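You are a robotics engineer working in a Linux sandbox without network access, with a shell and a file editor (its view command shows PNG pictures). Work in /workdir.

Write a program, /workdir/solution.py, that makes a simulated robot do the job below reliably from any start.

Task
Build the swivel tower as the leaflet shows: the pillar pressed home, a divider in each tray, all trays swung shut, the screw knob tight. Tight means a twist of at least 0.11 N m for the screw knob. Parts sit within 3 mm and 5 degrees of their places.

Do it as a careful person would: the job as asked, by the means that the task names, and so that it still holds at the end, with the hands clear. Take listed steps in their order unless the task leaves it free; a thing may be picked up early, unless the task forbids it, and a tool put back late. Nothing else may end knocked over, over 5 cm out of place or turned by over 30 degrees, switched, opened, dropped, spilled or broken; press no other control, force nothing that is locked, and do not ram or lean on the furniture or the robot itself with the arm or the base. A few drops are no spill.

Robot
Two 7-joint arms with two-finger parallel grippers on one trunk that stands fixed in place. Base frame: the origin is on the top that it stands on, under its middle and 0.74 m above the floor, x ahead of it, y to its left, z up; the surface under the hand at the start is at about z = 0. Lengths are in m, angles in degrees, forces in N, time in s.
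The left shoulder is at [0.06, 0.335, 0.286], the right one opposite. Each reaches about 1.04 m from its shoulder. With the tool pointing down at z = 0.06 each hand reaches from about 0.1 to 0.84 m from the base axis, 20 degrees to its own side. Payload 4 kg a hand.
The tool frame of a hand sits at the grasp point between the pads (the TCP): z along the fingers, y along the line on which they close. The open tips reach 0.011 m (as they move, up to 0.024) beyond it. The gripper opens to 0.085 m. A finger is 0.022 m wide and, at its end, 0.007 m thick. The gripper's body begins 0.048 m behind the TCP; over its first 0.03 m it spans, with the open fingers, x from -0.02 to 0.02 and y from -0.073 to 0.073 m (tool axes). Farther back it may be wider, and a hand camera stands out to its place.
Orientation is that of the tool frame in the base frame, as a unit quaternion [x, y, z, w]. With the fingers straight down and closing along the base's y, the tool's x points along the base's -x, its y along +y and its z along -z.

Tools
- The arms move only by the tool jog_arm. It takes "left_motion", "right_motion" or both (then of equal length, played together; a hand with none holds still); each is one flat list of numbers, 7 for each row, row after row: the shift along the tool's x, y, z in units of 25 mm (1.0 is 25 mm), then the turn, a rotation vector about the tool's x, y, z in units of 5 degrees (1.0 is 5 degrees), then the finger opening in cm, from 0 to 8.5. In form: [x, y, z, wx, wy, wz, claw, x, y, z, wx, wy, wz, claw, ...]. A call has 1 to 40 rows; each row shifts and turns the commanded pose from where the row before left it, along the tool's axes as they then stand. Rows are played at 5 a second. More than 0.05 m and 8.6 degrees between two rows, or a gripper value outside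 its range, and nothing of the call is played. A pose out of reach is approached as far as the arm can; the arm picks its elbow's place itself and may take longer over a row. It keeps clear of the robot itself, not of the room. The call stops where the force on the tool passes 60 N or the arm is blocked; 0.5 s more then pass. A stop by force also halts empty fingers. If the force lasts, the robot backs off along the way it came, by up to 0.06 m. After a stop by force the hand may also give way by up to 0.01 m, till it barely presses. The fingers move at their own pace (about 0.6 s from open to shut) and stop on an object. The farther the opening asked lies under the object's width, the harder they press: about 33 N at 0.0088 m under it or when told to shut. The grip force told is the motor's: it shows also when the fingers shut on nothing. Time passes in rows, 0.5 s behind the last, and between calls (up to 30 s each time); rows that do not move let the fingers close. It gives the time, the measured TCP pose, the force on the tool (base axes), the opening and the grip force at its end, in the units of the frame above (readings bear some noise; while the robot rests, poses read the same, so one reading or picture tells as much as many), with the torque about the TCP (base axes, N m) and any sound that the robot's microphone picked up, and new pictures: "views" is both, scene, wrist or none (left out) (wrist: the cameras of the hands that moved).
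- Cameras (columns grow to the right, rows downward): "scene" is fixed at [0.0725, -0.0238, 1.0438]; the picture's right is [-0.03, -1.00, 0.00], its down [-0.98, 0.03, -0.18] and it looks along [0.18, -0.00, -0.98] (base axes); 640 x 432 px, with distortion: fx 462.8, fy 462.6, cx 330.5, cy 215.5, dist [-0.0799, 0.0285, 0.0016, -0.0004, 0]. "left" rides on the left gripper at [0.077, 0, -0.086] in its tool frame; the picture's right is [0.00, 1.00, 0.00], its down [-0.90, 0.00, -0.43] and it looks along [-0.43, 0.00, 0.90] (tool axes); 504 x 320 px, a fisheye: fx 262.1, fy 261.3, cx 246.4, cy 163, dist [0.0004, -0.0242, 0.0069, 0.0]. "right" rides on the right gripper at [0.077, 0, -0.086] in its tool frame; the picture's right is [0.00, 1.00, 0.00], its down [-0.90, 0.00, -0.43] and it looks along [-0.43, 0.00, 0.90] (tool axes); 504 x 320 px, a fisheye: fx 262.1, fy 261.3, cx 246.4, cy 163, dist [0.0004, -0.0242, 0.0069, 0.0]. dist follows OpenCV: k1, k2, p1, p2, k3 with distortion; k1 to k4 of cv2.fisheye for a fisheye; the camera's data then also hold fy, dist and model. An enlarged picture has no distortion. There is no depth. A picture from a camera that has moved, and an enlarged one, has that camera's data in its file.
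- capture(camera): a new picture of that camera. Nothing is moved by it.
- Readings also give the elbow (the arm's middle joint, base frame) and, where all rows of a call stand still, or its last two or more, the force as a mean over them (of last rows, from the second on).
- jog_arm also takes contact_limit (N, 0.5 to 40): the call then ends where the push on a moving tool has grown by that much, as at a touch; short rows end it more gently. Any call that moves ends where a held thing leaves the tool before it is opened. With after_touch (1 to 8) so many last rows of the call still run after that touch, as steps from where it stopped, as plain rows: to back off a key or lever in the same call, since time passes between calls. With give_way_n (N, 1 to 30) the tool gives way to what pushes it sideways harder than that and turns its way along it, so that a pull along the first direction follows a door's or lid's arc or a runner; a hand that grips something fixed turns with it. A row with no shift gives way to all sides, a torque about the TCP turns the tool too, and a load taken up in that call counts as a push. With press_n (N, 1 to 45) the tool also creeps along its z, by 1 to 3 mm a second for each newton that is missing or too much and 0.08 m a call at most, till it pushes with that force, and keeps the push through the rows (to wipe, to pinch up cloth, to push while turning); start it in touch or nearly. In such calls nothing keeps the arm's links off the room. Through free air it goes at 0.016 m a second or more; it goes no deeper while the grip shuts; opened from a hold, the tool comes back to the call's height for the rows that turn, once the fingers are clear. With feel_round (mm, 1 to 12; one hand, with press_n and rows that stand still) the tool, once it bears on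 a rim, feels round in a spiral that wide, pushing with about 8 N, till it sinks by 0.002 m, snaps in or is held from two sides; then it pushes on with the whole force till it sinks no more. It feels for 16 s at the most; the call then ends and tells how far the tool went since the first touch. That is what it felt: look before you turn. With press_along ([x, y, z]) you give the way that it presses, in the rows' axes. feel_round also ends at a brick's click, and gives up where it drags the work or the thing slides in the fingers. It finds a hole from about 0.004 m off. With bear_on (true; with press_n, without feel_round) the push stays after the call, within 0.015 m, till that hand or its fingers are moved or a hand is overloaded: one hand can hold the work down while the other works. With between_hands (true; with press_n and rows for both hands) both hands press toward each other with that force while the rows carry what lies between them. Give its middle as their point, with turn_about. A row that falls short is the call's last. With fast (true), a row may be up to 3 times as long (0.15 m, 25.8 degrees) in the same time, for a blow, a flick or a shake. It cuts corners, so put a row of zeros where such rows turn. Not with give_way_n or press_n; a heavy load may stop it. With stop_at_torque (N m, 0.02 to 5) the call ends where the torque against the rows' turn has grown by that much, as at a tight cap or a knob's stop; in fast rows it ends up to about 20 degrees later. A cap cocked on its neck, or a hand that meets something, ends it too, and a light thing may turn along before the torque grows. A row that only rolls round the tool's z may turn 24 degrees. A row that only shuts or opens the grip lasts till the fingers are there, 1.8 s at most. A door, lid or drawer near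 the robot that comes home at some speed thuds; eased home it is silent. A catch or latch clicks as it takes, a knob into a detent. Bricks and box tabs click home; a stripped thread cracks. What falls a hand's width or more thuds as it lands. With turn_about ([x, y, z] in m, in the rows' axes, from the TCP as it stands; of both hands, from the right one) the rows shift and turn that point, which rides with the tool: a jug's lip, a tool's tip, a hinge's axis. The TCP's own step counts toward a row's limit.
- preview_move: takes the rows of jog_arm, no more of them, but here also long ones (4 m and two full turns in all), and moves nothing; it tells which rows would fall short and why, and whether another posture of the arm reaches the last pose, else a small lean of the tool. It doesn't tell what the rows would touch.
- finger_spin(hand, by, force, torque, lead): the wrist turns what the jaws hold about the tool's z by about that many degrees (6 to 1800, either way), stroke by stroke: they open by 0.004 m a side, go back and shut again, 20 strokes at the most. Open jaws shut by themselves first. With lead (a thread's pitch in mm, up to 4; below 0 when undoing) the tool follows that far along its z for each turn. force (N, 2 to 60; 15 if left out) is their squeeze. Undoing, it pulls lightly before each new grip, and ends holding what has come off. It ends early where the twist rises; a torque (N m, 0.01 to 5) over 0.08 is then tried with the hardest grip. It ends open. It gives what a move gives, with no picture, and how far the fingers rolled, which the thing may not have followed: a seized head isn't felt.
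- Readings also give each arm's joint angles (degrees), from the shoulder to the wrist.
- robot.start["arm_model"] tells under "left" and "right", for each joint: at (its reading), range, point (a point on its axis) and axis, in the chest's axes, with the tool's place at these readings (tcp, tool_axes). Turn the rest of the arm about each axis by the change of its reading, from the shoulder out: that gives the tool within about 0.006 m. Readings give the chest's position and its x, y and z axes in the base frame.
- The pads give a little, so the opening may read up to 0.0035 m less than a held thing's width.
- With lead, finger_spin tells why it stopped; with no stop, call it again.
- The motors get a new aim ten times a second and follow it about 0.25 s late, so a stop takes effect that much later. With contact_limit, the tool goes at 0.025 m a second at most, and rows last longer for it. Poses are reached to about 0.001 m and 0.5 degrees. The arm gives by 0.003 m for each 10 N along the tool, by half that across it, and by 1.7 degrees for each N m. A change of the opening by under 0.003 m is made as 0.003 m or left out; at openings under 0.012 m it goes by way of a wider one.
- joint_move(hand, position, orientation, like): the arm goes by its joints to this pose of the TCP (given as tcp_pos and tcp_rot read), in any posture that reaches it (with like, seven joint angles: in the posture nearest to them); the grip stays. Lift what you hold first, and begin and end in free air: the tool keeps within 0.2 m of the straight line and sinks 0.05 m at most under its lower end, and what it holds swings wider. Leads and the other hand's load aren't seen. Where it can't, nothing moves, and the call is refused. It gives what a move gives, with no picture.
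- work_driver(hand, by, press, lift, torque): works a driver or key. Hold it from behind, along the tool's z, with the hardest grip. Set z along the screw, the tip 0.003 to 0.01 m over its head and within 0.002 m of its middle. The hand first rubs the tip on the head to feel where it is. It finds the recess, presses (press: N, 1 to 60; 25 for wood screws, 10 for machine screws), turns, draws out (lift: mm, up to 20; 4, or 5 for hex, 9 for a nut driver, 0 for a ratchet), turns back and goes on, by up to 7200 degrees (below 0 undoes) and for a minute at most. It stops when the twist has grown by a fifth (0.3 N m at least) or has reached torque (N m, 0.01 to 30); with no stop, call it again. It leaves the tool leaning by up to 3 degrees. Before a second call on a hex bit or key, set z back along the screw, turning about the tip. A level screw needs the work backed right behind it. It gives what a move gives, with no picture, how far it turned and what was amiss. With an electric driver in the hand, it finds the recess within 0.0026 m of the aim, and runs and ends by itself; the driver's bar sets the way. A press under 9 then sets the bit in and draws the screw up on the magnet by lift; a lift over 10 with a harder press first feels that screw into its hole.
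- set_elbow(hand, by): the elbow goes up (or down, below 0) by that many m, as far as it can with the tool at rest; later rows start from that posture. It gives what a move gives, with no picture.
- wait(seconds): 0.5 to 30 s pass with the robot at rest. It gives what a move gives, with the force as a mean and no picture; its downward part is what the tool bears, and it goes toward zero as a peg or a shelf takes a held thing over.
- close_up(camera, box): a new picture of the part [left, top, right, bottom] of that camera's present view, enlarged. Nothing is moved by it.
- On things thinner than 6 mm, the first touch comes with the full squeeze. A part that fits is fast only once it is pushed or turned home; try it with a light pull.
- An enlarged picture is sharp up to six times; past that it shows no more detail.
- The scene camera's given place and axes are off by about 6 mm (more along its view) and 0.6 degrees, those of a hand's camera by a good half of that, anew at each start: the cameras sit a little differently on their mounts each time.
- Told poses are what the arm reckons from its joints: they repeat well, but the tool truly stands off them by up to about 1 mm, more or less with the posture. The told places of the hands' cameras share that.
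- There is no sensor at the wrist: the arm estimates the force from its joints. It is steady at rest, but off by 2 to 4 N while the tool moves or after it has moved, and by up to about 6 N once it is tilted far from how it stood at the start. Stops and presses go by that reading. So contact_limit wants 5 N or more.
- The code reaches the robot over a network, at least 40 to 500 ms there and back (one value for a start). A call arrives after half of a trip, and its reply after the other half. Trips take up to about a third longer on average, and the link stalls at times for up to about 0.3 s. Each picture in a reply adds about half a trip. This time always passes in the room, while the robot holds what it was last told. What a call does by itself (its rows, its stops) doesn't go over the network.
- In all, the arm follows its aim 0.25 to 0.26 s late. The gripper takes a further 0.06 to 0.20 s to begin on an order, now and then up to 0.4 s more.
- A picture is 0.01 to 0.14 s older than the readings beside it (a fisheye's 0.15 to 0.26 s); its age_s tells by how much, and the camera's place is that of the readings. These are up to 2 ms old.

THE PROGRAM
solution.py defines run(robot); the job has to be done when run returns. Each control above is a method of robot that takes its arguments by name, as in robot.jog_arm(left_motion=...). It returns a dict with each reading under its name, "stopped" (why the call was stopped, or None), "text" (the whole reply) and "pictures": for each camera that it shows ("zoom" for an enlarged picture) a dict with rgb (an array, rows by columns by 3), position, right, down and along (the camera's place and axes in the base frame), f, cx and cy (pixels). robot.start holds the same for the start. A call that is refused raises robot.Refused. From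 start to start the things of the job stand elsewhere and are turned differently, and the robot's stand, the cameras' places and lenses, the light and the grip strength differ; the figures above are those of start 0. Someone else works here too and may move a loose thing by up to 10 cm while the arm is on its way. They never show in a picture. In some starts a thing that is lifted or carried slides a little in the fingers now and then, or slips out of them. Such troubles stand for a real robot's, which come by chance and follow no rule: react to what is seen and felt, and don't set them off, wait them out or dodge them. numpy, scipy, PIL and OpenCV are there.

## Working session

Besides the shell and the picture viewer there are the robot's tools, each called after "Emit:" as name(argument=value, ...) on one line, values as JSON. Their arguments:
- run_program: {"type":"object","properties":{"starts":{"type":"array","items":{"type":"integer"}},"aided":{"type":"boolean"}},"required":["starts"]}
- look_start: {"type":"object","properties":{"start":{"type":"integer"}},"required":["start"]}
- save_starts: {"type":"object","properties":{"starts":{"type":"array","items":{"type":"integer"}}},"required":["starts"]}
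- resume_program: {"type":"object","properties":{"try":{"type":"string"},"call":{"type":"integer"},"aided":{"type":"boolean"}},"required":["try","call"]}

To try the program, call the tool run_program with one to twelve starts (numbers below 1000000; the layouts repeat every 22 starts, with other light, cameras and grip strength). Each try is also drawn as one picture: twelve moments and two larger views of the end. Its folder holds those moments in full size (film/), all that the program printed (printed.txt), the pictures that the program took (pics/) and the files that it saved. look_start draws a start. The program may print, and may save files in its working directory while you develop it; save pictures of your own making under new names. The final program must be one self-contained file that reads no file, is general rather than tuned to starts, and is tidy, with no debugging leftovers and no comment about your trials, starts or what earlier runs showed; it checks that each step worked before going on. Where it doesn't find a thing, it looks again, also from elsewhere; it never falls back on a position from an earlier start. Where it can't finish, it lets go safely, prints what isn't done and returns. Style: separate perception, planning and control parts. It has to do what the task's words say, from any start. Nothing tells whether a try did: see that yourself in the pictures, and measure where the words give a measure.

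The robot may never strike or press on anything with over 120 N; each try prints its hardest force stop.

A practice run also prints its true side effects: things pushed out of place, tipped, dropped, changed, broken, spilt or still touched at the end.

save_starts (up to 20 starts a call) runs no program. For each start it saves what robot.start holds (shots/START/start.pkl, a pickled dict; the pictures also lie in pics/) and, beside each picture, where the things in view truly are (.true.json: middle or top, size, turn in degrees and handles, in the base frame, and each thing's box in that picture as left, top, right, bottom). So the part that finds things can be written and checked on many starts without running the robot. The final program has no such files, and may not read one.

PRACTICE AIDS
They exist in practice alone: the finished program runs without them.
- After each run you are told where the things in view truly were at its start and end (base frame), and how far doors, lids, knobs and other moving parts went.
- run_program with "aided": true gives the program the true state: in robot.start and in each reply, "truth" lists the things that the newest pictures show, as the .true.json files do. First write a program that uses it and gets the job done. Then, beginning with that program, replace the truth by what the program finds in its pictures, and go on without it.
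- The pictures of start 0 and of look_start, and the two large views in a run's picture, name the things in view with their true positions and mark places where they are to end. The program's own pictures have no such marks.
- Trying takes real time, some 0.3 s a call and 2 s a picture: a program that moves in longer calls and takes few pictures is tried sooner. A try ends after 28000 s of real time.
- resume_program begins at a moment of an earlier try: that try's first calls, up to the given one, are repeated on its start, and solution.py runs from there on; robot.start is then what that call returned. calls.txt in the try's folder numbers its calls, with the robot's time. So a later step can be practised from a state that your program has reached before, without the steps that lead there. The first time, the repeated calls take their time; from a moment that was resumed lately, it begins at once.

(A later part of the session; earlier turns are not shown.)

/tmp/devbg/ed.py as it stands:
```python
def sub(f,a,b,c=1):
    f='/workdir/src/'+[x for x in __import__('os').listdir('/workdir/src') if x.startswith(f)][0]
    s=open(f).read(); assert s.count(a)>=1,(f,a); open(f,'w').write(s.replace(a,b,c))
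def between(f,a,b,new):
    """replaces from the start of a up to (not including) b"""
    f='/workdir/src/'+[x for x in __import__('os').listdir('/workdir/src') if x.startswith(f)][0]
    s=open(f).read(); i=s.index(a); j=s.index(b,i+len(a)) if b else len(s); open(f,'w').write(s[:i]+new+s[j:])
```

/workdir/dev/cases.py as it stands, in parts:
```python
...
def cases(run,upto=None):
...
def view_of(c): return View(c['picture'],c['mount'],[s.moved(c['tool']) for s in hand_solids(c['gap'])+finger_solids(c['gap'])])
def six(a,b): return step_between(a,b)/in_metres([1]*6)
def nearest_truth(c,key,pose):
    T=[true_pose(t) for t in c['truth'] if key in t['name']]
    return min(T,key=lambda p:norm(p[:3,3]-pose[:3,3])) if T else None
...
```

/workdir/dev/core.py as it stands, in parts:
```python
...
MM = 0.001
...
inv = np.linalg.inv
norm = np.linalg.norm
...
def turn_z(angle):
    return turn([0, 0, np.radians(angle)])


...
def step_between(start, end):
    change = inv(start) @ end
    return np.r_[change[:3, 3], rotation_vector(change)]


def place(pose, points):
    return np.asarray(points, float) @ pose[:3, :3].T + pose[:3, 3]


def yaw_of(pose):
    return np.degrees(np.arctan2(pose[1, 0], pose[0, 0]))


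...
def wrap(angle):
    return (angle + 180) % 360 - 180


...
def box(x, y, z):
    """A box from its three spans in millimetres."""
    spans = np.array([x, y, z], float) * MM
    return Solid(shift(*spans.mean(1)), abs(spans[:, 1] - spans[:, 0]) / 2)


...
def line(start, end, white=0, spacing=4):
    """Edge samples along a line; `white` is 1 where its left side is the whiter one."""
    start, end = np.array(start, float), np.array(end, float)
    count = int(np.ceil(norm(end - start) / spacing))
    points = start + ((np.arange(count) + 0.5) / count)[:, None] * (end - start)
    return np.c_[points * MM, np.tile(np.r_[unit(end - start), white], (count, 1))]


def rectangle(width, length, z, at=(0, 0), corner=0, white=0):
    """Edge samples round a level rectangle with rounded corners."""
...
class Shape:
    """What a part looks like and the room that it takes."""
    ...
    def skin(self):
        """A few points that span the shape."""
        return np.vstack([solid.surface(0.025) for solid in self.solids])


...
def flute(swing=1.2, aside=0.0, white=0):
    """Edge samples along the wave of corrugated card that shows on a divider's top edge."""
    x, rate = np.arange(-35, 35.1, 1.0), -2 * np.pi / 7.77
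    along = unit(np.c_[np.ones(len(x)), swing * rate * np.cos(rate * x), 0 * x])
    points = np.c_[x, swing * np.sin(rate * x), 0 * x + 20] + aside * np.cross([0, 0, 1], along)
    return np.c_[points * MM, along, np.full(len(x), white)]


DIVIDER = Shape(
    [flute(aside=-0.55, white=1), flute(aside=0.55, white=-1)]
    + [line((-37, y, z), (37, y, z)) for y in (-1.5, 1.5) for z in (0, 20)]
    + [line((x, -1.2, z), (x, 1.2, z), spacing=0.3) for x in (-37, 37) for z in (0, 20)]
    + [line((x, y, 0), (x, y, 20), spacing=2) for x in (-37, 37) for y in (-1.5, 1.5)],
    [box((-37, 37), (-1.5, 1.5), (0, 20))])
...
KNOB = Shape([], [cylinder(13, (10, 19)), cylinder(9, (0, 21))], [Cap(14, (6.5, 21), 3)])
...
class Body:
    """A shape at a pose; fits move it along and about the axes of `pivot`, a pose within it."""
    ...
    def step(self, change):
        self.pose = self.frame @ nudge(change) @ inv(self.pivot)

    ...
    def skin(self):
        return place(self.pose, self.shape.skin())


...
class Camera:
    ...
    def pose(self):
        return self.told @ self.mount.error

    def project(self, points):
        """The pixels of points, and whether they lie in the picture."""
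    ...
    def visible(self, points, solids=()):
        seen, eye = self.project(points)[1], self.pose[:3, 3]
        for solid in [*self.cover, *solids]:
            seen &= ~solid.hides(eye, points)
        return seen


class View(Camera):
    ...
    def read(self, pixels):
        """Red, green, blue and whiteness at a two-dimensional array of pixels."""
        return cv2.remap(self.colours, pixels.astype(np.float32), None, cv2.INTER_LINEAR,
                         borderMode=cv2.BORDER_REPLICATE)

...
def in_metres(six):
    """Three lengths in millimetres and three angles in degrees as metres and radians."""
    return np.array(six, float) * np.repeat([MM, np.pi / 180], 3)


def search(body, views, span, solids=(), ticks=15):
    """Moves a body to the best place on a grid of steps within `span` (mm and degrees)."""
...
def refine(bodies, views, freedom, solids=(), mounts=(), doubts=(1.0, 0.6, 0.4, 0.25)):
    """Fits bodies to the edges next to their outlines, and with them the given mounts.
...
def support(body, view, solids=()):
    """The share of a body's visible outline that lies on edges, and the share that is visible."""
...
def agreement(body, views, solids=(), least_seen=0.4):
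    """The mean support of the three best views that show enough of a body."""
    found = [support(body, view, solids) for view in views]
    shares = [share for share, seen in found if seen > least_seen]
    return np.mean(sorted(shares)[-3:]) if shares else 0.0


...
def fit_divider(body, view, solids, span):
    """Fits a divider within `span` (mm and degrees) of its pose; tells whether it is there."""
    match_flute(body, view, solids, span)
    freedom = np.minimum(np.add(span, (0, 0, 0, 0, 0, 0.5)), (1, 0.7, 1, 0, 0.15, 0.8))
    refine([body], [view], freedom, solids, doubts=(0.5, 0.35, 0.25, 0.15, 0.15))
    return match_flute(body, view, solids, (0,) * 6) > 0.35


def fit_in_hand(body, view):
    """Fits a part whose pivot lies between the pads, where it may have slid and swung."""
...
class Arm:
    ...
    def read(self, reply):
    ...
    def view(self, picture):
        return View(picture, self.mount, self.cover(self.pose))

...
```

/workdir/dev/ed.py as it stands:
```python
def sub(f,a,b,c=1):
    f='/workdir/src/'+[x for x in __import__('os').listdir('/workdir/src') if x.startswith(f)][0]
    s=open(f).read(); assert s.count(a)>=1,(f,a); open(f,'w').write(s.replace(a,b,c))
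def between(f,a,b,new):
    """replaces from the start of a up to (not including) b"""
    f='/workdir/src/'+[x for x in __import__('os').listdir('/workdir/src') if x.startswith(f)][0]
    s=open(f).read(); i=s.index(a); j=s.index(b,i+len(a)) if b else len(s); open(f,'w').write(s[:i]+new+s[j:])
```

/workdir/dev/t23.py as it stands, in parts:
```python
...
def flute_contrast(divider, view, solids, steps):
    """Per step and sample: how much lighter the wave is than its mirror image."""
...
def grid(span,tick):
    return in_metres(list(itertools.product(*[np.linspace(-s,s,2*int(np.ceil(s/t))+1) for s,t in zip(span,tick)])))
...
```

View /workdir/dev/v.png

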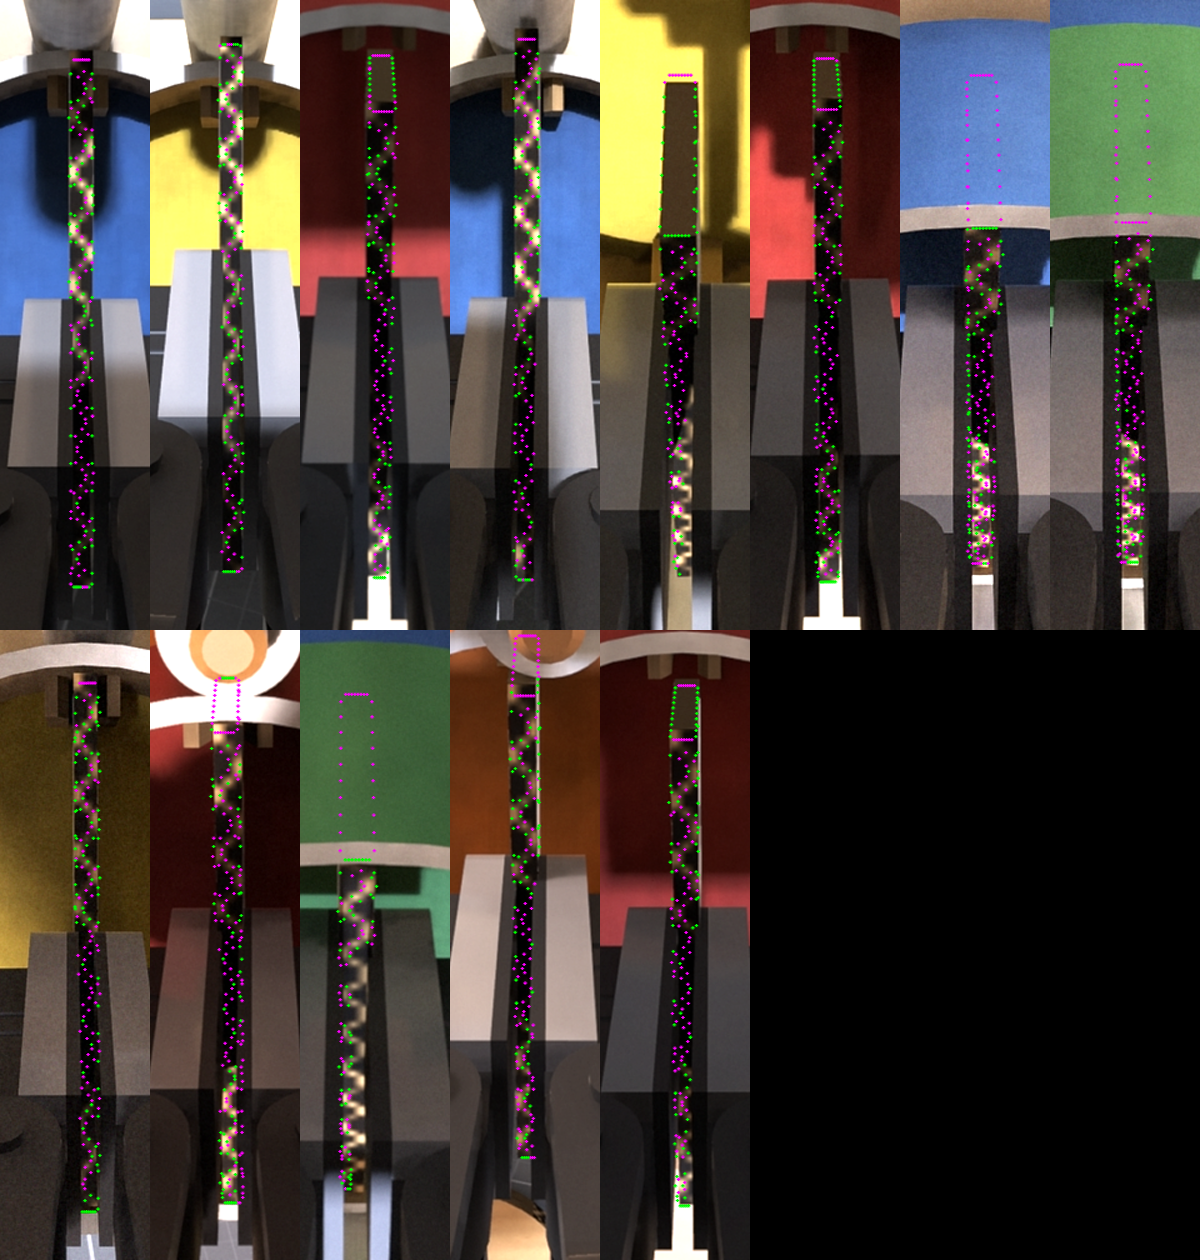

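```bash
cd /workdir/dev && cat > t26.py <<'E'
from t23 import *
for run in ('010_start0','010_start2','010_start5','010_start12'):
  for c in cases(run):
    if c['shape']=='DIVIDER' and c['caller'] in('measure_hold','look_again'):
        v=view_of(c); T=nearest_truth(c,'divider',c['before']); flip=abs(wrap(yaw_of(T)-yaw_of(c['before'])))>90
        P=c['before']@turn_z(180*flip); P[:3,3]=T[:3,3]; b=Body(DIVIDER,P.copy())
        for sp,tk in (((3.8,2.4,0,0,0,0),(0.4,0.4,1,1,1,1)),((0.5,0.5,0,0,0,0),(0.1,0.1,0.25,1,0.35,1))):
            steps=grid(sp,tk); x,cc=flute_contrast(b,v,c['solids'],steps); inside=abs(x)<37
            a=cc[:,inside].sum(1)/inside.sum(); k=a.argmax(); b.step(steps[k])
        e=Body(Shape([line((x,-1.2,z),(x,1.2,z),spacing=0.3) for x in (-37,37) for z in (20,)],DIVIDER.solids),b.pose.copy())
        search(e,[v],(3,0,0,0,0,0),c['solids'],ticks=31)
        print(f"{run[9:]} {c['n']} {c['caller'][:4]} {c['side'][0]} flip {int(flip)} cam {np.sign(place(inv(P),v.pose[:3,3])[0]):+.0f} flute x {six(P,b.pose)[0]:+.1f} ends x {six(P,e.pose)[0]:+.1f} ({support(e,v,c['solids'])[0]:.2f}) diff {six(e.pose,b.pose)[0]:+.1f}") if c['caller']=='look_again' or c['n']%2 else 0
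E
python t26.py
```

```text
0 52 look l flip 0 cam +1 flute x +0.1 ends x +0.3 (0.40) diff -0.2
0 63 meas l flip 0 cam +1 flute x -2.1 ends x -1.1 (0.58) diff -1.0
0 95 look l flip 0 cam -1 flute x +0.0 ends x +1.2 (0.50) diff -1.2
0 107 meas l flip 0 cam -1 flute x -2.8 ends x -2.6 (0.64) diff -0.2
0 134 look l flip 0 cam +1 flute x -0.6 ends x +0.4 (0.57) diff -1.0
0 143 meas l flip 0 cam +1 flute x -2.0 ends x -1.0 (0.65) diff -1.0
0 177 look r flip 0 cam +1 flute x -0.6 ends x +0.2 (0.49) diff -0.8
0 189 meas r flip 0 cam +1 flute x -0.7 ends x -0.9 (0.65) diff +0.2
0 218 look r flip 0 cam +1 flute x -0.6 ends x +0.2 (0.47) diff -0.8
0 227 meas r flip 0 cam +1 flute x -0.2 ends x +0.6 (0.69) diff -0.8
2 55 look l flip 0 cam +1 flute x -1.6 ends x -0.0 (0.52) diff -1.6
2 67 meas l flip 0 cam +1 flute x -1.5 ends x +0.7 (0.61) diff -2.2
2 78 look l flip 1 cam +1 flute x -1.4 ends x -1.0 (0.63) diff -0.4
2 87 meas l flip 1 cam +1 flute x -0.9 ends x +0.3 (0.42) diff -1.2
2 139 look l flip 0 cam -1 flute x -0.4 ends x +2.2 (0.60) diff -2.6
2 151 meas l flip 0 cam -1 flute x +1.1 ends x +1.3 (0.97) diff -0.2
2 181 look l flip 0 cam -1 flute x -0.0 ends x +0.4 (0.52) diff -0.4
2 193 meas l flip 0 cam -1 flute x +1.1 ends x +1.1 (0.78) diff +0.0
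2 222 look r flip 0 cam +1 flute x -2.3 ends x -2.3 (0.34) diff +0.0
2 231 meas r flip 0 cam +1 flute x -3.4 ends x -5.4 (0.57) diff +2.0
2 264 look r flip 0 cam +1 flute x -1.5 ends x -0.3 (0.52) diff -1.2
2 273 meas r flip 0 cam +1 flute x -2.3 ends x -2.1 (0.44) diff -0.2
2 287 look r flip 0 cam +1 flute x -1.5 ends x -0.3 (0.50) diff -1.2
5 54 look l flip 0 cam -1 flute x +0.5 ends x +1.9 (0.50) diff -1.4
5 63 meas l flip 0 cam -1 flute x +1.1 ends x +1.1 (0.67) diff -0.0
5 73 meas l flip 0 cam -1 flute x +0.5 ends x +0.3 (0.69) diff +0.2
5 102 look l flip 0 cam -1 flute x +0.9 ends x +2.1 (0.52) diff -1.2
5 111 meas l flip 0 cam -1 flute x +1.7 ends x +1.9 (0.63) diff -0.2
5 125 meas l flip 0 cam -1 flute x +1.1 ends x +1.3 (0.64) diff -0.2
5 135 meas l flip 0 cam -1 flute x +1.1 ends x +1.5 (0.74) diff -0.4
5 165 look l flip 0 cam +1 flute x -0.9 ends x +0.5 (0.64) diff -1.4
5 177 meas l flip 0 cam +1 flute x -1.3 ends x +0.7 (0.65) diff -2.0
5 205 look r flip 0 cam +1 flute x -2.7 ends x -1.5 (0.54) diff -1.2
5 217 meas r flip 0 cam +1 flute x -2.6 ends x -1.2 (0.43) diff -1.4
5 247 look r flip 0 cam +1 flute x -2.3 ends x -1.5 (0.57) diff -0.8
5 259 meas r flip 0 cam +1 flute x -1.9 ends x -0.1 (0.58) diff -1.8
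12 53 look l flip 0 cam +1 flute x -2.0 ends x -5.0 (0.52) diff +3.0
12 67 meas l flip 0 cam +1 flute x -1.5 ends x +0.3 (0.57) diff -1.8
12 99 look l flip 0 cam -1 flute x -0.1 ends x +1.1 (0.42) diff -1.2
12 111 meas l flip 0 cam -1 flute x +1.3 ends x +1.9 (0.84) diff -0.6
12 138 look l flip 0 cam -1 flute x -0.1 ends x +0.9 (0.46) diff -1.0
12 147 meas l flip 0 cam -1 flute x -0.0 ends x -0.0 (0.56) diff -0.0
12 178 look r flip 0 cam +1 flute x -1.1 ends x -0.3 (0.55) diff -0.8
12 187 meas r flip 0 cam +1 flute x -0.5 ends x +0.5 (0.55) diff -1.0
12 199 meas r flip 0 cam +1 flute x -1.3 ends x -2.5 (0.31) diff +1.2
12 209 meas r flip 0 cam +1 flute x -0.7 ends x -0.5 (0.51) diff -0.2
12 237 look r flip 0 cam +1 flute x -1.4 ends x -0.4 (0.60) diff -1.0
12 249 meas r flip 0 cam +1 flute x -0.5 ends x +0.3 (0.80) diff -0.8
```

```bash
cd /workdir && python - <<'E'
import sys; sys.path.insert(0,'dev')
from ed import *
between('20','def flute(','SLOT_LINES','''def flute(x):
    """How far the wave of corrugated card lies from the middle of a divider's top edge."""
    return -1.2 * np.sin(2 * np.pi * (x + 1.0) / 7.77)


DIVIDER = Shape([rectangle(74, 3, 20)], [box((-37, 37), (-1.5, 1.5), (0, 20))])

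''')
between('30','def match_flute','class Plan:','''def flute_contrast(divider, view, solids, steps):
    """For each small step of a divider, how plainly its flute shows and ends where it should."""
    x = np.arange(-44.5, 45)
    x = x[(abs(flute(x)) > 0.6) & (abs(abs(x) - 37) > 1.2)]
    light, dark = (np.c_[x, side * flute(x), np.full(len(x), 20)] * MM for side in (1, -1))
    seen = view.visible(place(divider.pose, light), solids)
    x, shades = x[seen], []
    if (abs(x) < 37).sum() < 12:
        return np.zeros(len(steps))
    for points in (light, dark):
        points = place(inv(divider.pivot), points[seen])
        moved = points + steps[:, None, :3] + np.cross(steps[:, None, 3:], points)
        shades.append(view.read(view.project(place(divider.frame, moved))[0])[..., :3].mean(2))
    contrast = (shades[0] - shades[1]) / (shades[0] + shades[1] + 10)
    beyond = sum(np.maximum(contrast[:, side * x > 37].sum(1), 0) for side in (1, -1))
    return (contrast[:, abs(x) < 37].sum(1) - beyond) / (abs(x) < 37).sum()


''')
between('30','def fit_divider','def fit_in_hand','''def fit_divider(body, view, solids, span):
    """Fits a divider within `span` (mm and degrees) of its pose; tells whether it is there."""
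    start, coarse = body.frame, np.array([1, 0.6, 1, 1, 2, 0.8])
    likely = in_metres((3, 6, 1.5, 1, 1.5, 3))
    for span, ticks in ((span, coarse), (np.minimum(span, coarse), coarse / 4)):
        axes = [np.linspace(-s, s, 2 * int(np.ceil(s / tick)) + 1) for s, tick in zip(span, ticks)]
        steps = in_metres(list(itertools.product(*axes)))
        contrast = flute_contrast(body, view, solids, steps)
        far = np.log1p(((steps + step_between(start, body.frame)) / likely) ** 2).sum(1)
        best = np.argmax((contrast + 0.01) * (1 - 0.05 * far))
        body.step(steps[best])
    return contrast[best] > 0.15


''')
between('30','    told = np.array','    return agreement(body, [view], [], 0.08)','''    if body.shape is KNOB:
        search(body, [view], (4, 2.4, 0, 0, 0, 0), ticks=17)
        freedom = (2, 0.8, 0.2, 0, 0, 0)
    else:
        search(body, [view], (0, 2.4, 0, 0, 0, 3), ticks=13)
        search(body, [view], (5, 0, 3, 0, 6, 0), ticks=17)
        freedom = (2, 0.8, 1.5, 1, 2.5, 2)
    refine([body], [view], freedom, doubts=(1.0, 0.7, 0.5, 0.3, 0.2))
''')
E
./build.sh dev/rec.py; cd dev; cat > t27.py <<'E'
from cases import *
Z=np.zeros((1,6))
C=[(run,c,view_of(c)) for run in ('010_start0','010_start2','010_start5','010_start12') for c in cases(run) if c['shape']=='DIVIDER']
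SP={'look_again':(4,9,0,0,0,1.6),'measure_hold':(6,2.4,4,0,10,0),'inspect':(2,3,4,0,0,4.8)}
def truth(c):
    T=nearest_truth(c,'divider',c['before']); flip=abs(wrap(yaw_of(T)-yaw_of(c['before'])))>90
    P=c['before']@turn_z(180*flip); P[:3,3]=T[:3,3]; return P
for caller,offs in (('measure_hold',((0,0,0,0,0,0),(2.5,0,-3,0,0,0),(-2,1,-2,0,0,0),(0,0,0,0,5,0),(0,0,0,0,-5,0))),('look_again',((0,0,0,0,0,0),(2,4,0,0,0,0),(0,13,0,0,0,0))),('inspect',((0,0,0,0,0,0),(0,0,-3,0,0,0),(0,12,0,0,0,0)))):
    for off in offs:
        E=[]; t0=time.time()
        for run,c,v in C:
            if c['caller']!=caller: continue
            P=truth(c); s=np.sign((inv(P)@v.pose)[0,3]); b=Body(DIVIDER,P.copy(),c['pivot']); b.step(in_metres(off)); sk=b.skin()
            fit_divider(b,v,c['solids'],SP[caller]); e=six(P,b.pose)
            E.append((e[0]*s,e[1],e[2],e[4],e[5],norm(b.skin()-sk,axis=1).max()/MM,flute_contrast(b,v,c['solids'],Z)[0]))
        E=np.array(E); print(caller[:4],off,'mean',E[:,:5].mean(0).round(1),'sd',E[:,:5].std(0).round(1),'max',abs(E[:,:5]).max(0).round(1),'moved',np.percentile(E[:,5],[0,10,90,100]).round(1),'score',np.percentile(E[:,6],[0,50,100]).round(2),f'{(time.time()-t0)/len(E):.1f}s')
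ims=[]
for c in cases('016_start0')+cases('015_start0'):
    if c['shape']=='KNOB' and c['caller']=='measure_hold':
        b=Body(KNOB,c['before'].copy(),c['pivot']); v=view_of(c); print(fit_in_hand(b,v),round(agreement(b,[v],[],0.08),2),((b.pose-nearest_truth(c,'knob',b.pose))[:3,3]/MM).round(1))
E
python t27.py
```

```text
meas (0, 0, 0, 0, 0, 0) mean [-0.6  0.2 -0.   0.   0. ] sd [1.1 1.  0.6 0.3 0. ] max [3.2 2.8 1.7 1.5 0. ] moved [0.4 0.8 2.5 4.2] score [0.09 0.41 0.52] 0.6s
meas (2.5, 0, -3, 0, 0, 0) mean [ 1.   0.1  1.7 -0.3  0. ] sd [1.8 1.  1.  1.1 0. ] max [5.5 2.3 4.2 3.5 0. ] moved [1.1 2.  3.7 8.1] score [0.24 0.41 0.52] 0.6s
meas (-2, 1, -2, 0, 0, 0) mean [-0.8  0.3  1.2  0.   0. ] sd [2.2 1.1 1.7 0.6 0. ] max [7.  3.9 7.3 2.  0. ] moved [1.1 1.9 5.4 7.9] score [0.17 0.41 0.52] 0.5s
meas (0, 0, 0, 0, 5, 0) mean [-0.2  0.2  0.8 -0.9  0. ] sd [1.5 1.  0.9 2.3 0. ] max [5.8 2.7 3.6 5.  0. ] moved [0.8 1.1 5.7 8.3] score [0.1  0.41 0.52] 0.6s
meas (0, 0, 0, 0, -5, 0) mean [-1.1  0.2 -0.4  1.  -0. ] sd [1.5 1.  0.8 2.4 0. ] max [4.7 2.4 3.  5.  0. ] moved [0.6 0.9 4.8 8.1] score [0.25 0.41 0.52] 0.6s
look (0, 0, 0, 0, 0, 0) mean [-0.6 -0.4 -0.  -0.  -0.1] sd [0.7 1.  0.  0.  0.1] max [2.  2.1 0.  0.  0.2] moved [0.3 0.6 2.1 2.4] score [0.56 0.58 0.6 ] 0.1s
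look (2, 4, 0, 0, 0, 0) mean [-0.6 -0.4  0.  -0.  -0.1] sd [0.8 1.  0.  0.  0.1] max [2.  2.2 0.  0.  0.4] moved [3.5 3.6 6.6 7. ] score [0.56 0.58 0.59] 0.1s
look (0, 13, 0, 0, 0, 0) mean [-0.1 11.4 -0.  -0.  -0.2] sd [3.4 6.9 0.  0.  1.4] max [ 5.  21.7  0.   0.   2.4] moved [ 3.   4.8 11.5 12.1] score [0.   0.03 0.2 ] 0.1s
insp (0, 0, 0, 0, 0, 0) mean [-0.2  0.  -0.2  0.  -0.1] sd [0.8 1.3 0.2 0.  0.2] max [1.7 2.5 0.8 0.  0.6] moved [0.6 0.8 2.3 2.7] score [0.49 0.54 0.58] 0.4s
insp (0, 0, -3, 0, 0, 0) mean [-1.1  0.  -2.4  0.  -0.2] sd [1.  1.5 0.5 0.  0.2] max [2.8 3.2 3.  0.  0.6] moved [0.5 0.9 3.5 3.6] score [0.48 0.54 0.57] 0.4s
insp (0, 12, 0, 0, 0, 0) mean [ 0.2 13.3  1.2  0.   0.3] sd [1.8 2.3 2.  0.  3.4] max [ 2.7 15.6  5.   0.   5.6] moved [2.3 2.8 7.7 8. ] score [0.02 0.04 0.09] 0.5s
True 0.74 [1.2 1.3 0.8]
True 0.73 [1.4 1.2 0.3]
True 0.71 [1.8 0.7 0.9]
```

```bash
cd /workdir; ls; wc -l src/*; ls dev; ls -d */ | head -50
```

```text
build.sh
dev
pics
runs
shots
solution.py
src
start0
    21 src/00_head.py
   149 src/10_geometry.py
   198 src/20_shapes.py
   569 src/30_perception.py
   522 src/40_planning.py
   164 src/50_control.py
   543 src/60_job.py
  2166 total
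cal003.pkl
cases.py
core.py
ed.py
exp_knob.py
kin.py
layouts.py
lib0.py
lib1.py
m0.png
m12.png
m18.png
m6.png
mock.py
mockall.sh
mont.py
r1.py
r2.py
r3.py
r4.py
r5.py
r6.py
r7.py
rec.py
rect.py
replay.py
resume.sh
show.py
snap.py
snap_015_start0_274.pkl
t1.py
t10.py
t11.py
t12.py
t13.py
t14.py
t15.py
t16.py
t17.py
t18.py
t19.py
t2.py
t20.py
t21.py
t22.py
t23.py
t24.py
t25.py
t26.py
t27.py
t3.py
t4.py
t5.py
t6.py
t7.py
t8.py
t9.py
util.py
v.png
v1.png
why.py
why2.py
dev/
pics/
runs/
shots/
src/
start0/
```

```bash
cd /workdir; cat src/00_head* src/10_geometry* src/20_shapes*
```

```text
"""Builds the swivel tower: pillar, five trays with a divider each, lid and screw knob.

The file has five parts: geometry, the shapes of the parts and of the hand, perception
(outlines fitted to pictures), planning (grips and arm routes), control (the robot's calls),
and then the job that ties them together.  Lengths are in metres and angles in degrees.
"""
import colorsys
import functools
import itertools
from dataclasses import dataclass, field

import cv2
import numpy as np
from scipy.spatial.distance import cdist
from scipy.spatial.transform import Rotation

MM = 0.001


class Trouble(Exception):
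    """A step did not work; the message says how."""


# ======================================================================================
# Geometry
# ======================================================================================

inv = np.linalg.inv
norm = np.linalg.norm


def shift(x=0.0, y=0.0, z=0.0):
    pose = np.eye(4)
    pose[:3, 3] = x, y, z
    return pose


def turn(vector):
    """The pose of a rotation vector given in radians."""
    pose = np.eye(4)
    pose[:3, :3] = cv2.Rodrigues(np.array(vector, float))[0]
    return pose


def turn_x(angle):
    return turn([np.radians(angle), 0, 0])


def turn_y(angle):
    return turn([0, np.radians(angle), 0])


def turn_z(angle):
    return turn([0, 0, np.radians(angle)])


def rotation_vector(pose):
    return Rotation.from_matrix(pose[:3, :3]).as_rotvec()


def nudge(step):
    """The pose of a small step: three shifts and a rotation vector."""
    return shift(*step[:3]) @ turn(step[3:])


def step_between(start, end):
    change = inv(start) @ end
    return np.r_[change[:3, 3], rotation_vector(change)]


def place(pose, points):
    return np.asarray(points, float) @ pose[:3, :3].T + pose[:3, 3]


def yaw_of(pose):
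    return np.degrees(np.arctan2(pose[1, 0], pose[0, 0]))


def tilt_of(pose):
    return np.degrees(np.arccos(np.clip(pose[2, 2], -1, 1)))


def wrap(angle):
    return (angle + 180) % 360 - 180


def apart(a, b):
    """The level distance between two poses."""
    return norm(a[:2, 3] - b[:2, 3])


def levelled(pose, height=0.0):
    """The pose without its tilt, at a given height."""
    return shift(*pose[:2, 3], height) @ turn_z(yaw_of(pose))


def unit(vectors):
    return vectors / (norm(vectors, axis=-1, keepdims=True) + 1e-12)


DOWN = turn_y(180)


@dataclass
class Solid:
    """A box, or a cylinder along its own z, round the origin of `pose`."""
    pose: np.ndarray
    half: np.ndarray
    round: bool = False

    def moved(self, pose):
        return Solid(pose @ self.pose, self.half, self.round)

    def local(self, points):
        return (points - self.pose[:3, 3]) @ self.pose[:3, :3]

    def distance(self, points):
        """Signed distances of points from the surface."""
        p = self.local(points)
        if self.round:
            out = np.stack([np.hypot(p[..., 0], p[..., 1]), abs(p[..., 2])], -1) - self.half[1:]
        else:
            out = abs(p) - self.half
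        return norm(np.maximum(out, 0), axis=-1) + np.minimum(out.max(-1), 0)

    def hides(self, eye, points, depth=1.5 * MM):
        """Whether the sight line to each point runs through more than `depth` of the solid."""
        start = self.local(eye)
        ray = self.local(points) - start + 1e-12
        low, high = (-self.half - start) / ray, (self.half - start) / ray
        enter, leave = np.minimum(low, high).max(-1), np.maximum(low, high).min(-1)
        if self.round:
            a, b = (ray[..., :2] ** 2).sum(-1), ray[..., :2] @ start[:2]
            root = np.sqrt(np.maximum(b * b - a * (start[:2] @ start[:2] - self.half[0] ** 2), 0))
            enter, leave = np.maximum(enter, (-b - root) / a), np.minimum(leave, (-b + root) / a)
        return (np.minimum(leave, 1) - np.maximum(enter, 0)) * norm(ray, axis=-1) > depth

    def surface(self, spacing):
        """Points spread over the surface."""
        ticks = [np.linspace(-1, 1, int(np.ceil(2 * h / spacing)) + 1) for h in self.half]
        grid = np.stack(np.meshgrid(*ticks), -1).reshape(-1, 3)
        grid = grid[abs(grid).max(1) == 1]
        if self.round:
            grid[:, :2] = unit(grid[:, :2]) * abs(grid[:, :2]).max(1, keepdims=True)
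        return place(self.pose, grid * self.half)


def box(x, y, z):
    """A box from its three spans in millimetres."""
    spans = np.array([x, y, z], float) * MM
    return Solid(shift(*spans.mean(1)), abs(spans[:, 1] - spans[:, 0]) / 2)


def cylinder(radius, z, at=(0, 0)):
    """An upright cylinder, in millimetres."""
    half = np.array([radius, radius, abs(z[1] - z[0]) / 2]) * MM
    return Solid(shift(at[0] * MM, at[1] * MM, np.mean(z) * MM), half, True)


def bar(start, end, width, thickness):
    """A box between two (y, z) points that is `width` wide along x, in millimetres."""
    start, end = np.array(start, float), np.array(end, float)
    angle = np.degrees(np.arctan2(*(end - start)[::-1]))
    half = np.array([width, norm(end - start), thickness]) / 2 * MM
    return Solid(shift(0, *(start + end) / 2 * MM) @ turn_x(angle), half)


def clearance(points, solids):
    """The least distance between points and solids."""
    return min((solid.distance(points).min() for solid in solids), default=1.0)


# ======================================================================================
# Shapes of the parts and of the hand (in millimetres)
#
# Foot, trays, dividers and lid share one frame: the origin is under the middle of a tray,
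# y points to the rod and -x to the pillar.
# ======================================================================================

ROD_AT, PEG_AT = (0, 52), (-49.5, 0)
ROD, PEG = shift(0, ROD_AT[1] * MM), shift(PEG_AT[0] * MM)
FOOT_TOP, TRAY_HEIGHT, TRAY_FLOOR = 15 * MM, 24 * MM, 3 * MM
ROD_SHOULDER, STUD_TOP, PEG_TOP = 140 * MM, 152 * MM, 29 * MM
STAND_TOP, SLOT_FLOOR, SLOT_PITCH = 4 * MM, 8 * MM, 26 * MM
LID_SEAT, THREAD_START, THREAD_END, THREAD_PITCH = 135.5 * MM, 149.3 * MM, 143.3 * MM, MM
TRAY_HUES = {"blue tray": 220, "green tray": 135, "yellow tray": 47, "orange tray": 23,
             "red tray": 1}


def swung(angle, height=0.0):
    """The pose in the tower of a tray that is swung open by an angle."""
    return shift(z=height) @ ROD @ turn_z(angle) @ inv(ROD)


def arc(radius, z, at=(0, 0), span=(0, 360), white=0, spacing=4):
    """Edge samples (point, direction, white) along a level circle.

    `white` is 1 where the inner side is the whiter one, -1 for the outer side, 0 if unknown.
    """
    length = np.radians(span[1] - span[0])
    count = max(int(np.ceil(length * radius / spacing)), int(np.ceil(length * 2.5)))
    angle = np.radians(span[0]) + (np.arange(count) + 0.5) * length / count
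    c, s, one = np.cos(angle), np.sin(angle), np.ones(count)
    points = np.stack([at[0] + radius * c, at[1] + radius * s, z * one], 1) * MM
    return np.c_[points, -s, c, 0 * one, white * one]


def line(start, end, white=0, spacing=4):
    """Edge samples along a line; `white` is 1 where its left side is the whiter one."""
    start, end = np.array(start, float), np.array(end, float)
    count = int(np.ceil(norm(end - start) / spacing))
    points = start + ((np.arange(count) + 0.5) / count)[:, None] * (end - start)
    return np.c_[points * MM, np.tile(np.r_[unit(end - start), white], (count, 1))]


def rectangle(width, length, z, at=(0, 0), corner=0, white=0):
    """Edge samples round a level rectangle with rounded corners."""
    x, y = width / 2 - corner, length / 2 - corner
    centres = np.array([(x, y), (-x, y), (-x, -y), (x, -y)]) + at
    edges = []
    for k, out in enumerate(np.array([(0, 1), (-1, 0), (0, -1), (1, 0)]) * corner):
        edges.append(line([*centres[k] + out, z], [*centres[(k + 1) % 4] + out, z], white))
        if corner:
            edges.append(arc(corner, z, centres[k], (90 * k, 90 * k + 90), white))
    return np.vstack(edges)


@dataclass
class Post:
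    """A bare upright cylinder, which shows as two lines."""
    radius: float
    span: tuple
    at: tuple = (0, 0)

    def samples(self, eye):
        toward = eye[:2] / MM - self.at
        lean = np.arccos(min(self.radius / norm(toward), 1))
        angles = np.arctan2(toward[1], toward[0]) + np.array([lean, -lean])
        sides = np.array(self.at) + self.radius * np.c_[np.cos(angles), np.sin(angles)]
        return np.vstack([line([*side, self.span[0]], [*side, self.span[1]]) for side in sides])


@dataclass
class Cap:
    """A short upright cylinder with rounded edges, which shows as one closed curve."""
    radius: float
    span: tuple
    rounding: float

    def samples(self, eye):
        ring = arc(self.radius - self.rounding, np.mean(self.span), spacing=1.5)
        points, out = ring[:, :3], unit(ring[:, :3] * [1, 1, 0])
        sight = unit(eye - points)
        normal = unit(out * sight[:, 2:] - np.outer((out * sight).sum(1), [0, 0, 1]))
        rise = np.sign(normal[:, 2]) * (np.ptp(self.span) / 2 - self.rounding)
        points = points + (np.outer(rise, [0, 0, 1]) + normal * self.rounding) * MM
        return np.c_[points, np.cross(sight, normal), ring[:, 6]]


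@dataclass(eq=False)
class Shape:
    """What a part looks like and the room that it takes."""
    edges: list                                  # sharp edges, as arrays of samples
    solids: list
    curved: list = field(default_factory=list)   # posts, caps and pieces

    def samples(self, eye):
        """All edge samples as seen from `eye`, a point in the shape's frame."""
        return np.vstack([*self.edges, *(surface.samples(eye) for surface in self.curved)])

    def skin(self):
        """A few points that span the shape."""
        return np.vstack([solid.surface(0.025) for solid in self.solids])


@dataclass
class Piece:
    """The outline of a shape that sits at a pose within another shape."""
    shape: Shape
    pose: np.ndarray

    def samples(self, eye):
        samples = self.shape.samples(place(inv(self.pose), eye))
        return np.c_[place(self.pose, samples[:, :3]), samples[:, 3:6] @ self.pose[:3, :3].T,
                     samples[:, 6]]


FOOT_MIDDLE = (-6.5, 8.5)
FOOT_OUTLINE = rectangle(124, 126, 15, FOOT_MIDDLE, corner=14.5)
FOOT = Shape(
    [FOOT_OUTLINE, arc(2, 152, ROD_AT, spacing=1.5), arc(3.2, 29, PEG_AT, spacing=2)],
    [box((-68.5, 55.5), (-54.5, 71.5), (0, 15)), cylinder(5, (15, 140), ROD_AT),
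     cylinder(3, (140, 151), ROD_AT), cylinder(4, (15, 28), PEG_AT)],
    [Post(5, (18, 137), ROD_AT), Post(3, (142, 150), ROD_AT), Post(4.3, (16, 26), PEG_AT)])

TRAY_RIM = np.vstack([arc(41, 24, span=(105, 435), white=1), arc(37.8, 24, white=-1)])
TRAY_SLEEVE = np.vstack([arc(9.55, 24, ROD_AT, (-50, 230), white=1, spacing=2),
                         arc(5.4, 24, ROD_AT, white=-1, spacing=2)])
RIM = Shape([TRAY_RIM], [])
TRAY = Shape(
    [TRAY_RIM, TRAY_SLEEVE],
    [cylinder(41, (0, 24)), cylinder(9.5, (0, 24), ROD_AT), box((-5, 5), (-49, -41), (7, 17))])


def flute(x):
    """How far the wave of corrugated card lies from the middle of a divider's top edge."""
    return -1.2 * np.sin(2 * np.pi * (x + 1.0) / 7.77)


DIVIDER = Shape([rectangle(74, 3, 20)], [box((-37, 37), (-1.5, 1.5), (0, 20))])

SLOT_LINES = np.vstack([line((-37, y, 28), (37, y, 28)) for y in range(-52, 53, 26)])
RACK = Shape([rectangle(90, 128, 14)], [box((-45, 45), (-64, 64), (0, 14))])

STAND_OUTLINE = rectangle(40, 40, 4)
STAND = Shape([STAND_OUTLINE], [box((-20, 20), (-20, 20), (0, 4)), cylinder(4, (4, 18))])

PILLAR = Shape(
    [arc(8, 120.5, spacing=2), arc(2.6, 129, spacing=2), arc(8, 0.3, spacing=1.5)],
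    [cylinder(8, (0, 120.5)), cylinder(4, (120.5, 128))],
    [Post(8, (2, 119)), Post(4, (121, 126))])

LID_DISC = np.vstack([arc(42, 7, span=(112, 157)), arc(42, 7, span=(203, 428))])
LID = Shape(
    [LID_DISC, arc(12.5, 7, ROD_AT, (-5, 185), spacing=2), arc(5.4, 7, ROD_AT, spacing=2),
     arc(11, 7, PEG_AT, (85, 275), spacing=2), arc(4.6, 7, PEG_AT, spacing=2), arc(8.6, 24)],
    [cylinder(42, (0, 7)), cylinder(12.5, (3, 7), ROD_AT), cylinder(11, (3, 7), PEG_AT),
     cylinder(8.5, (7, 24))])

KNOB = Shape([], [cylinder(13, (10, 19)), cylinder(9, (0, 21))], [Cap(14, (6.5, 21), 3)])


def finger_reach(gap):
    """How far the finger tips stand beyond the TCP at an opening."""
    return (np.sqrt(57.15 ** 2 - (gap / MM / 2 - 5.5) ** 2) - 33.2) * MM


def pad_outline(gap):
    """The edges of both pads that the hand's camera sees, in the tool frame."""
    tip, edges = finger_reach(gap) / MM - 0.4, []
    for inner, outer in np.outer((1, -1), gap / MM / 2 + np.array([0, 8.3])):
        corners = [(-10.1, inner, tip - 35.1), (-10.1, inner, tip), (9.3, inner, tip),
                   (9.3, outer, tip), (9.3, outer, tip - 35.1), (9.3, inner, tip - 35.1)]
        edges += [line(start, end, spacing=1.5) for start, end in zip(corners, corners[1:])]
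    return Shape(edges, [])


def finger_solids(gap):
    """The parts of both fingers that go down round a thing, in the tool frame."""
    inner, tip = gap / MM / 2, finger_reach(gap) / MM
    return [box((-11, 11), (side * inner, side * (inner + thickness)), span)
            for side in (1, -1)
            for thickness, span in ((6.5, (tip - 7, tip)), (12.5, (tip - 44, tip - 7)))]


def hand_solids(gap):
    """The gripper behind its fingers, with the camera and the wrist, in the tool frame."""
    inner, tip = gap / MM / 2, finger_reach(gap) / MM
    knuckle = 57 + 10 * gap / 0.085
    solids = [box((-30, 30), (-42, 42), (-105, -68)), cylinder(40, (-290, -105)),
              box((-57, -31), (-17, 17), (-125, -87)), box((62, 100), (-14, 14), (-120, -93)),
              box((30, 82), (-48, 48), (-176, -140))]
    for side in (1, -1):
        joint = (side * (inner + 8), tip - 44)
        solids += [bar(joint, (side * 13, -78), 39, 12),
                   bar((side * (inner + 14), tip - 40), (side * knuckle, -62), 27, 14),
                   bar((side * (knuckle + 4), -58), (side * 32, -92), 27, 16)]
    return solids
```

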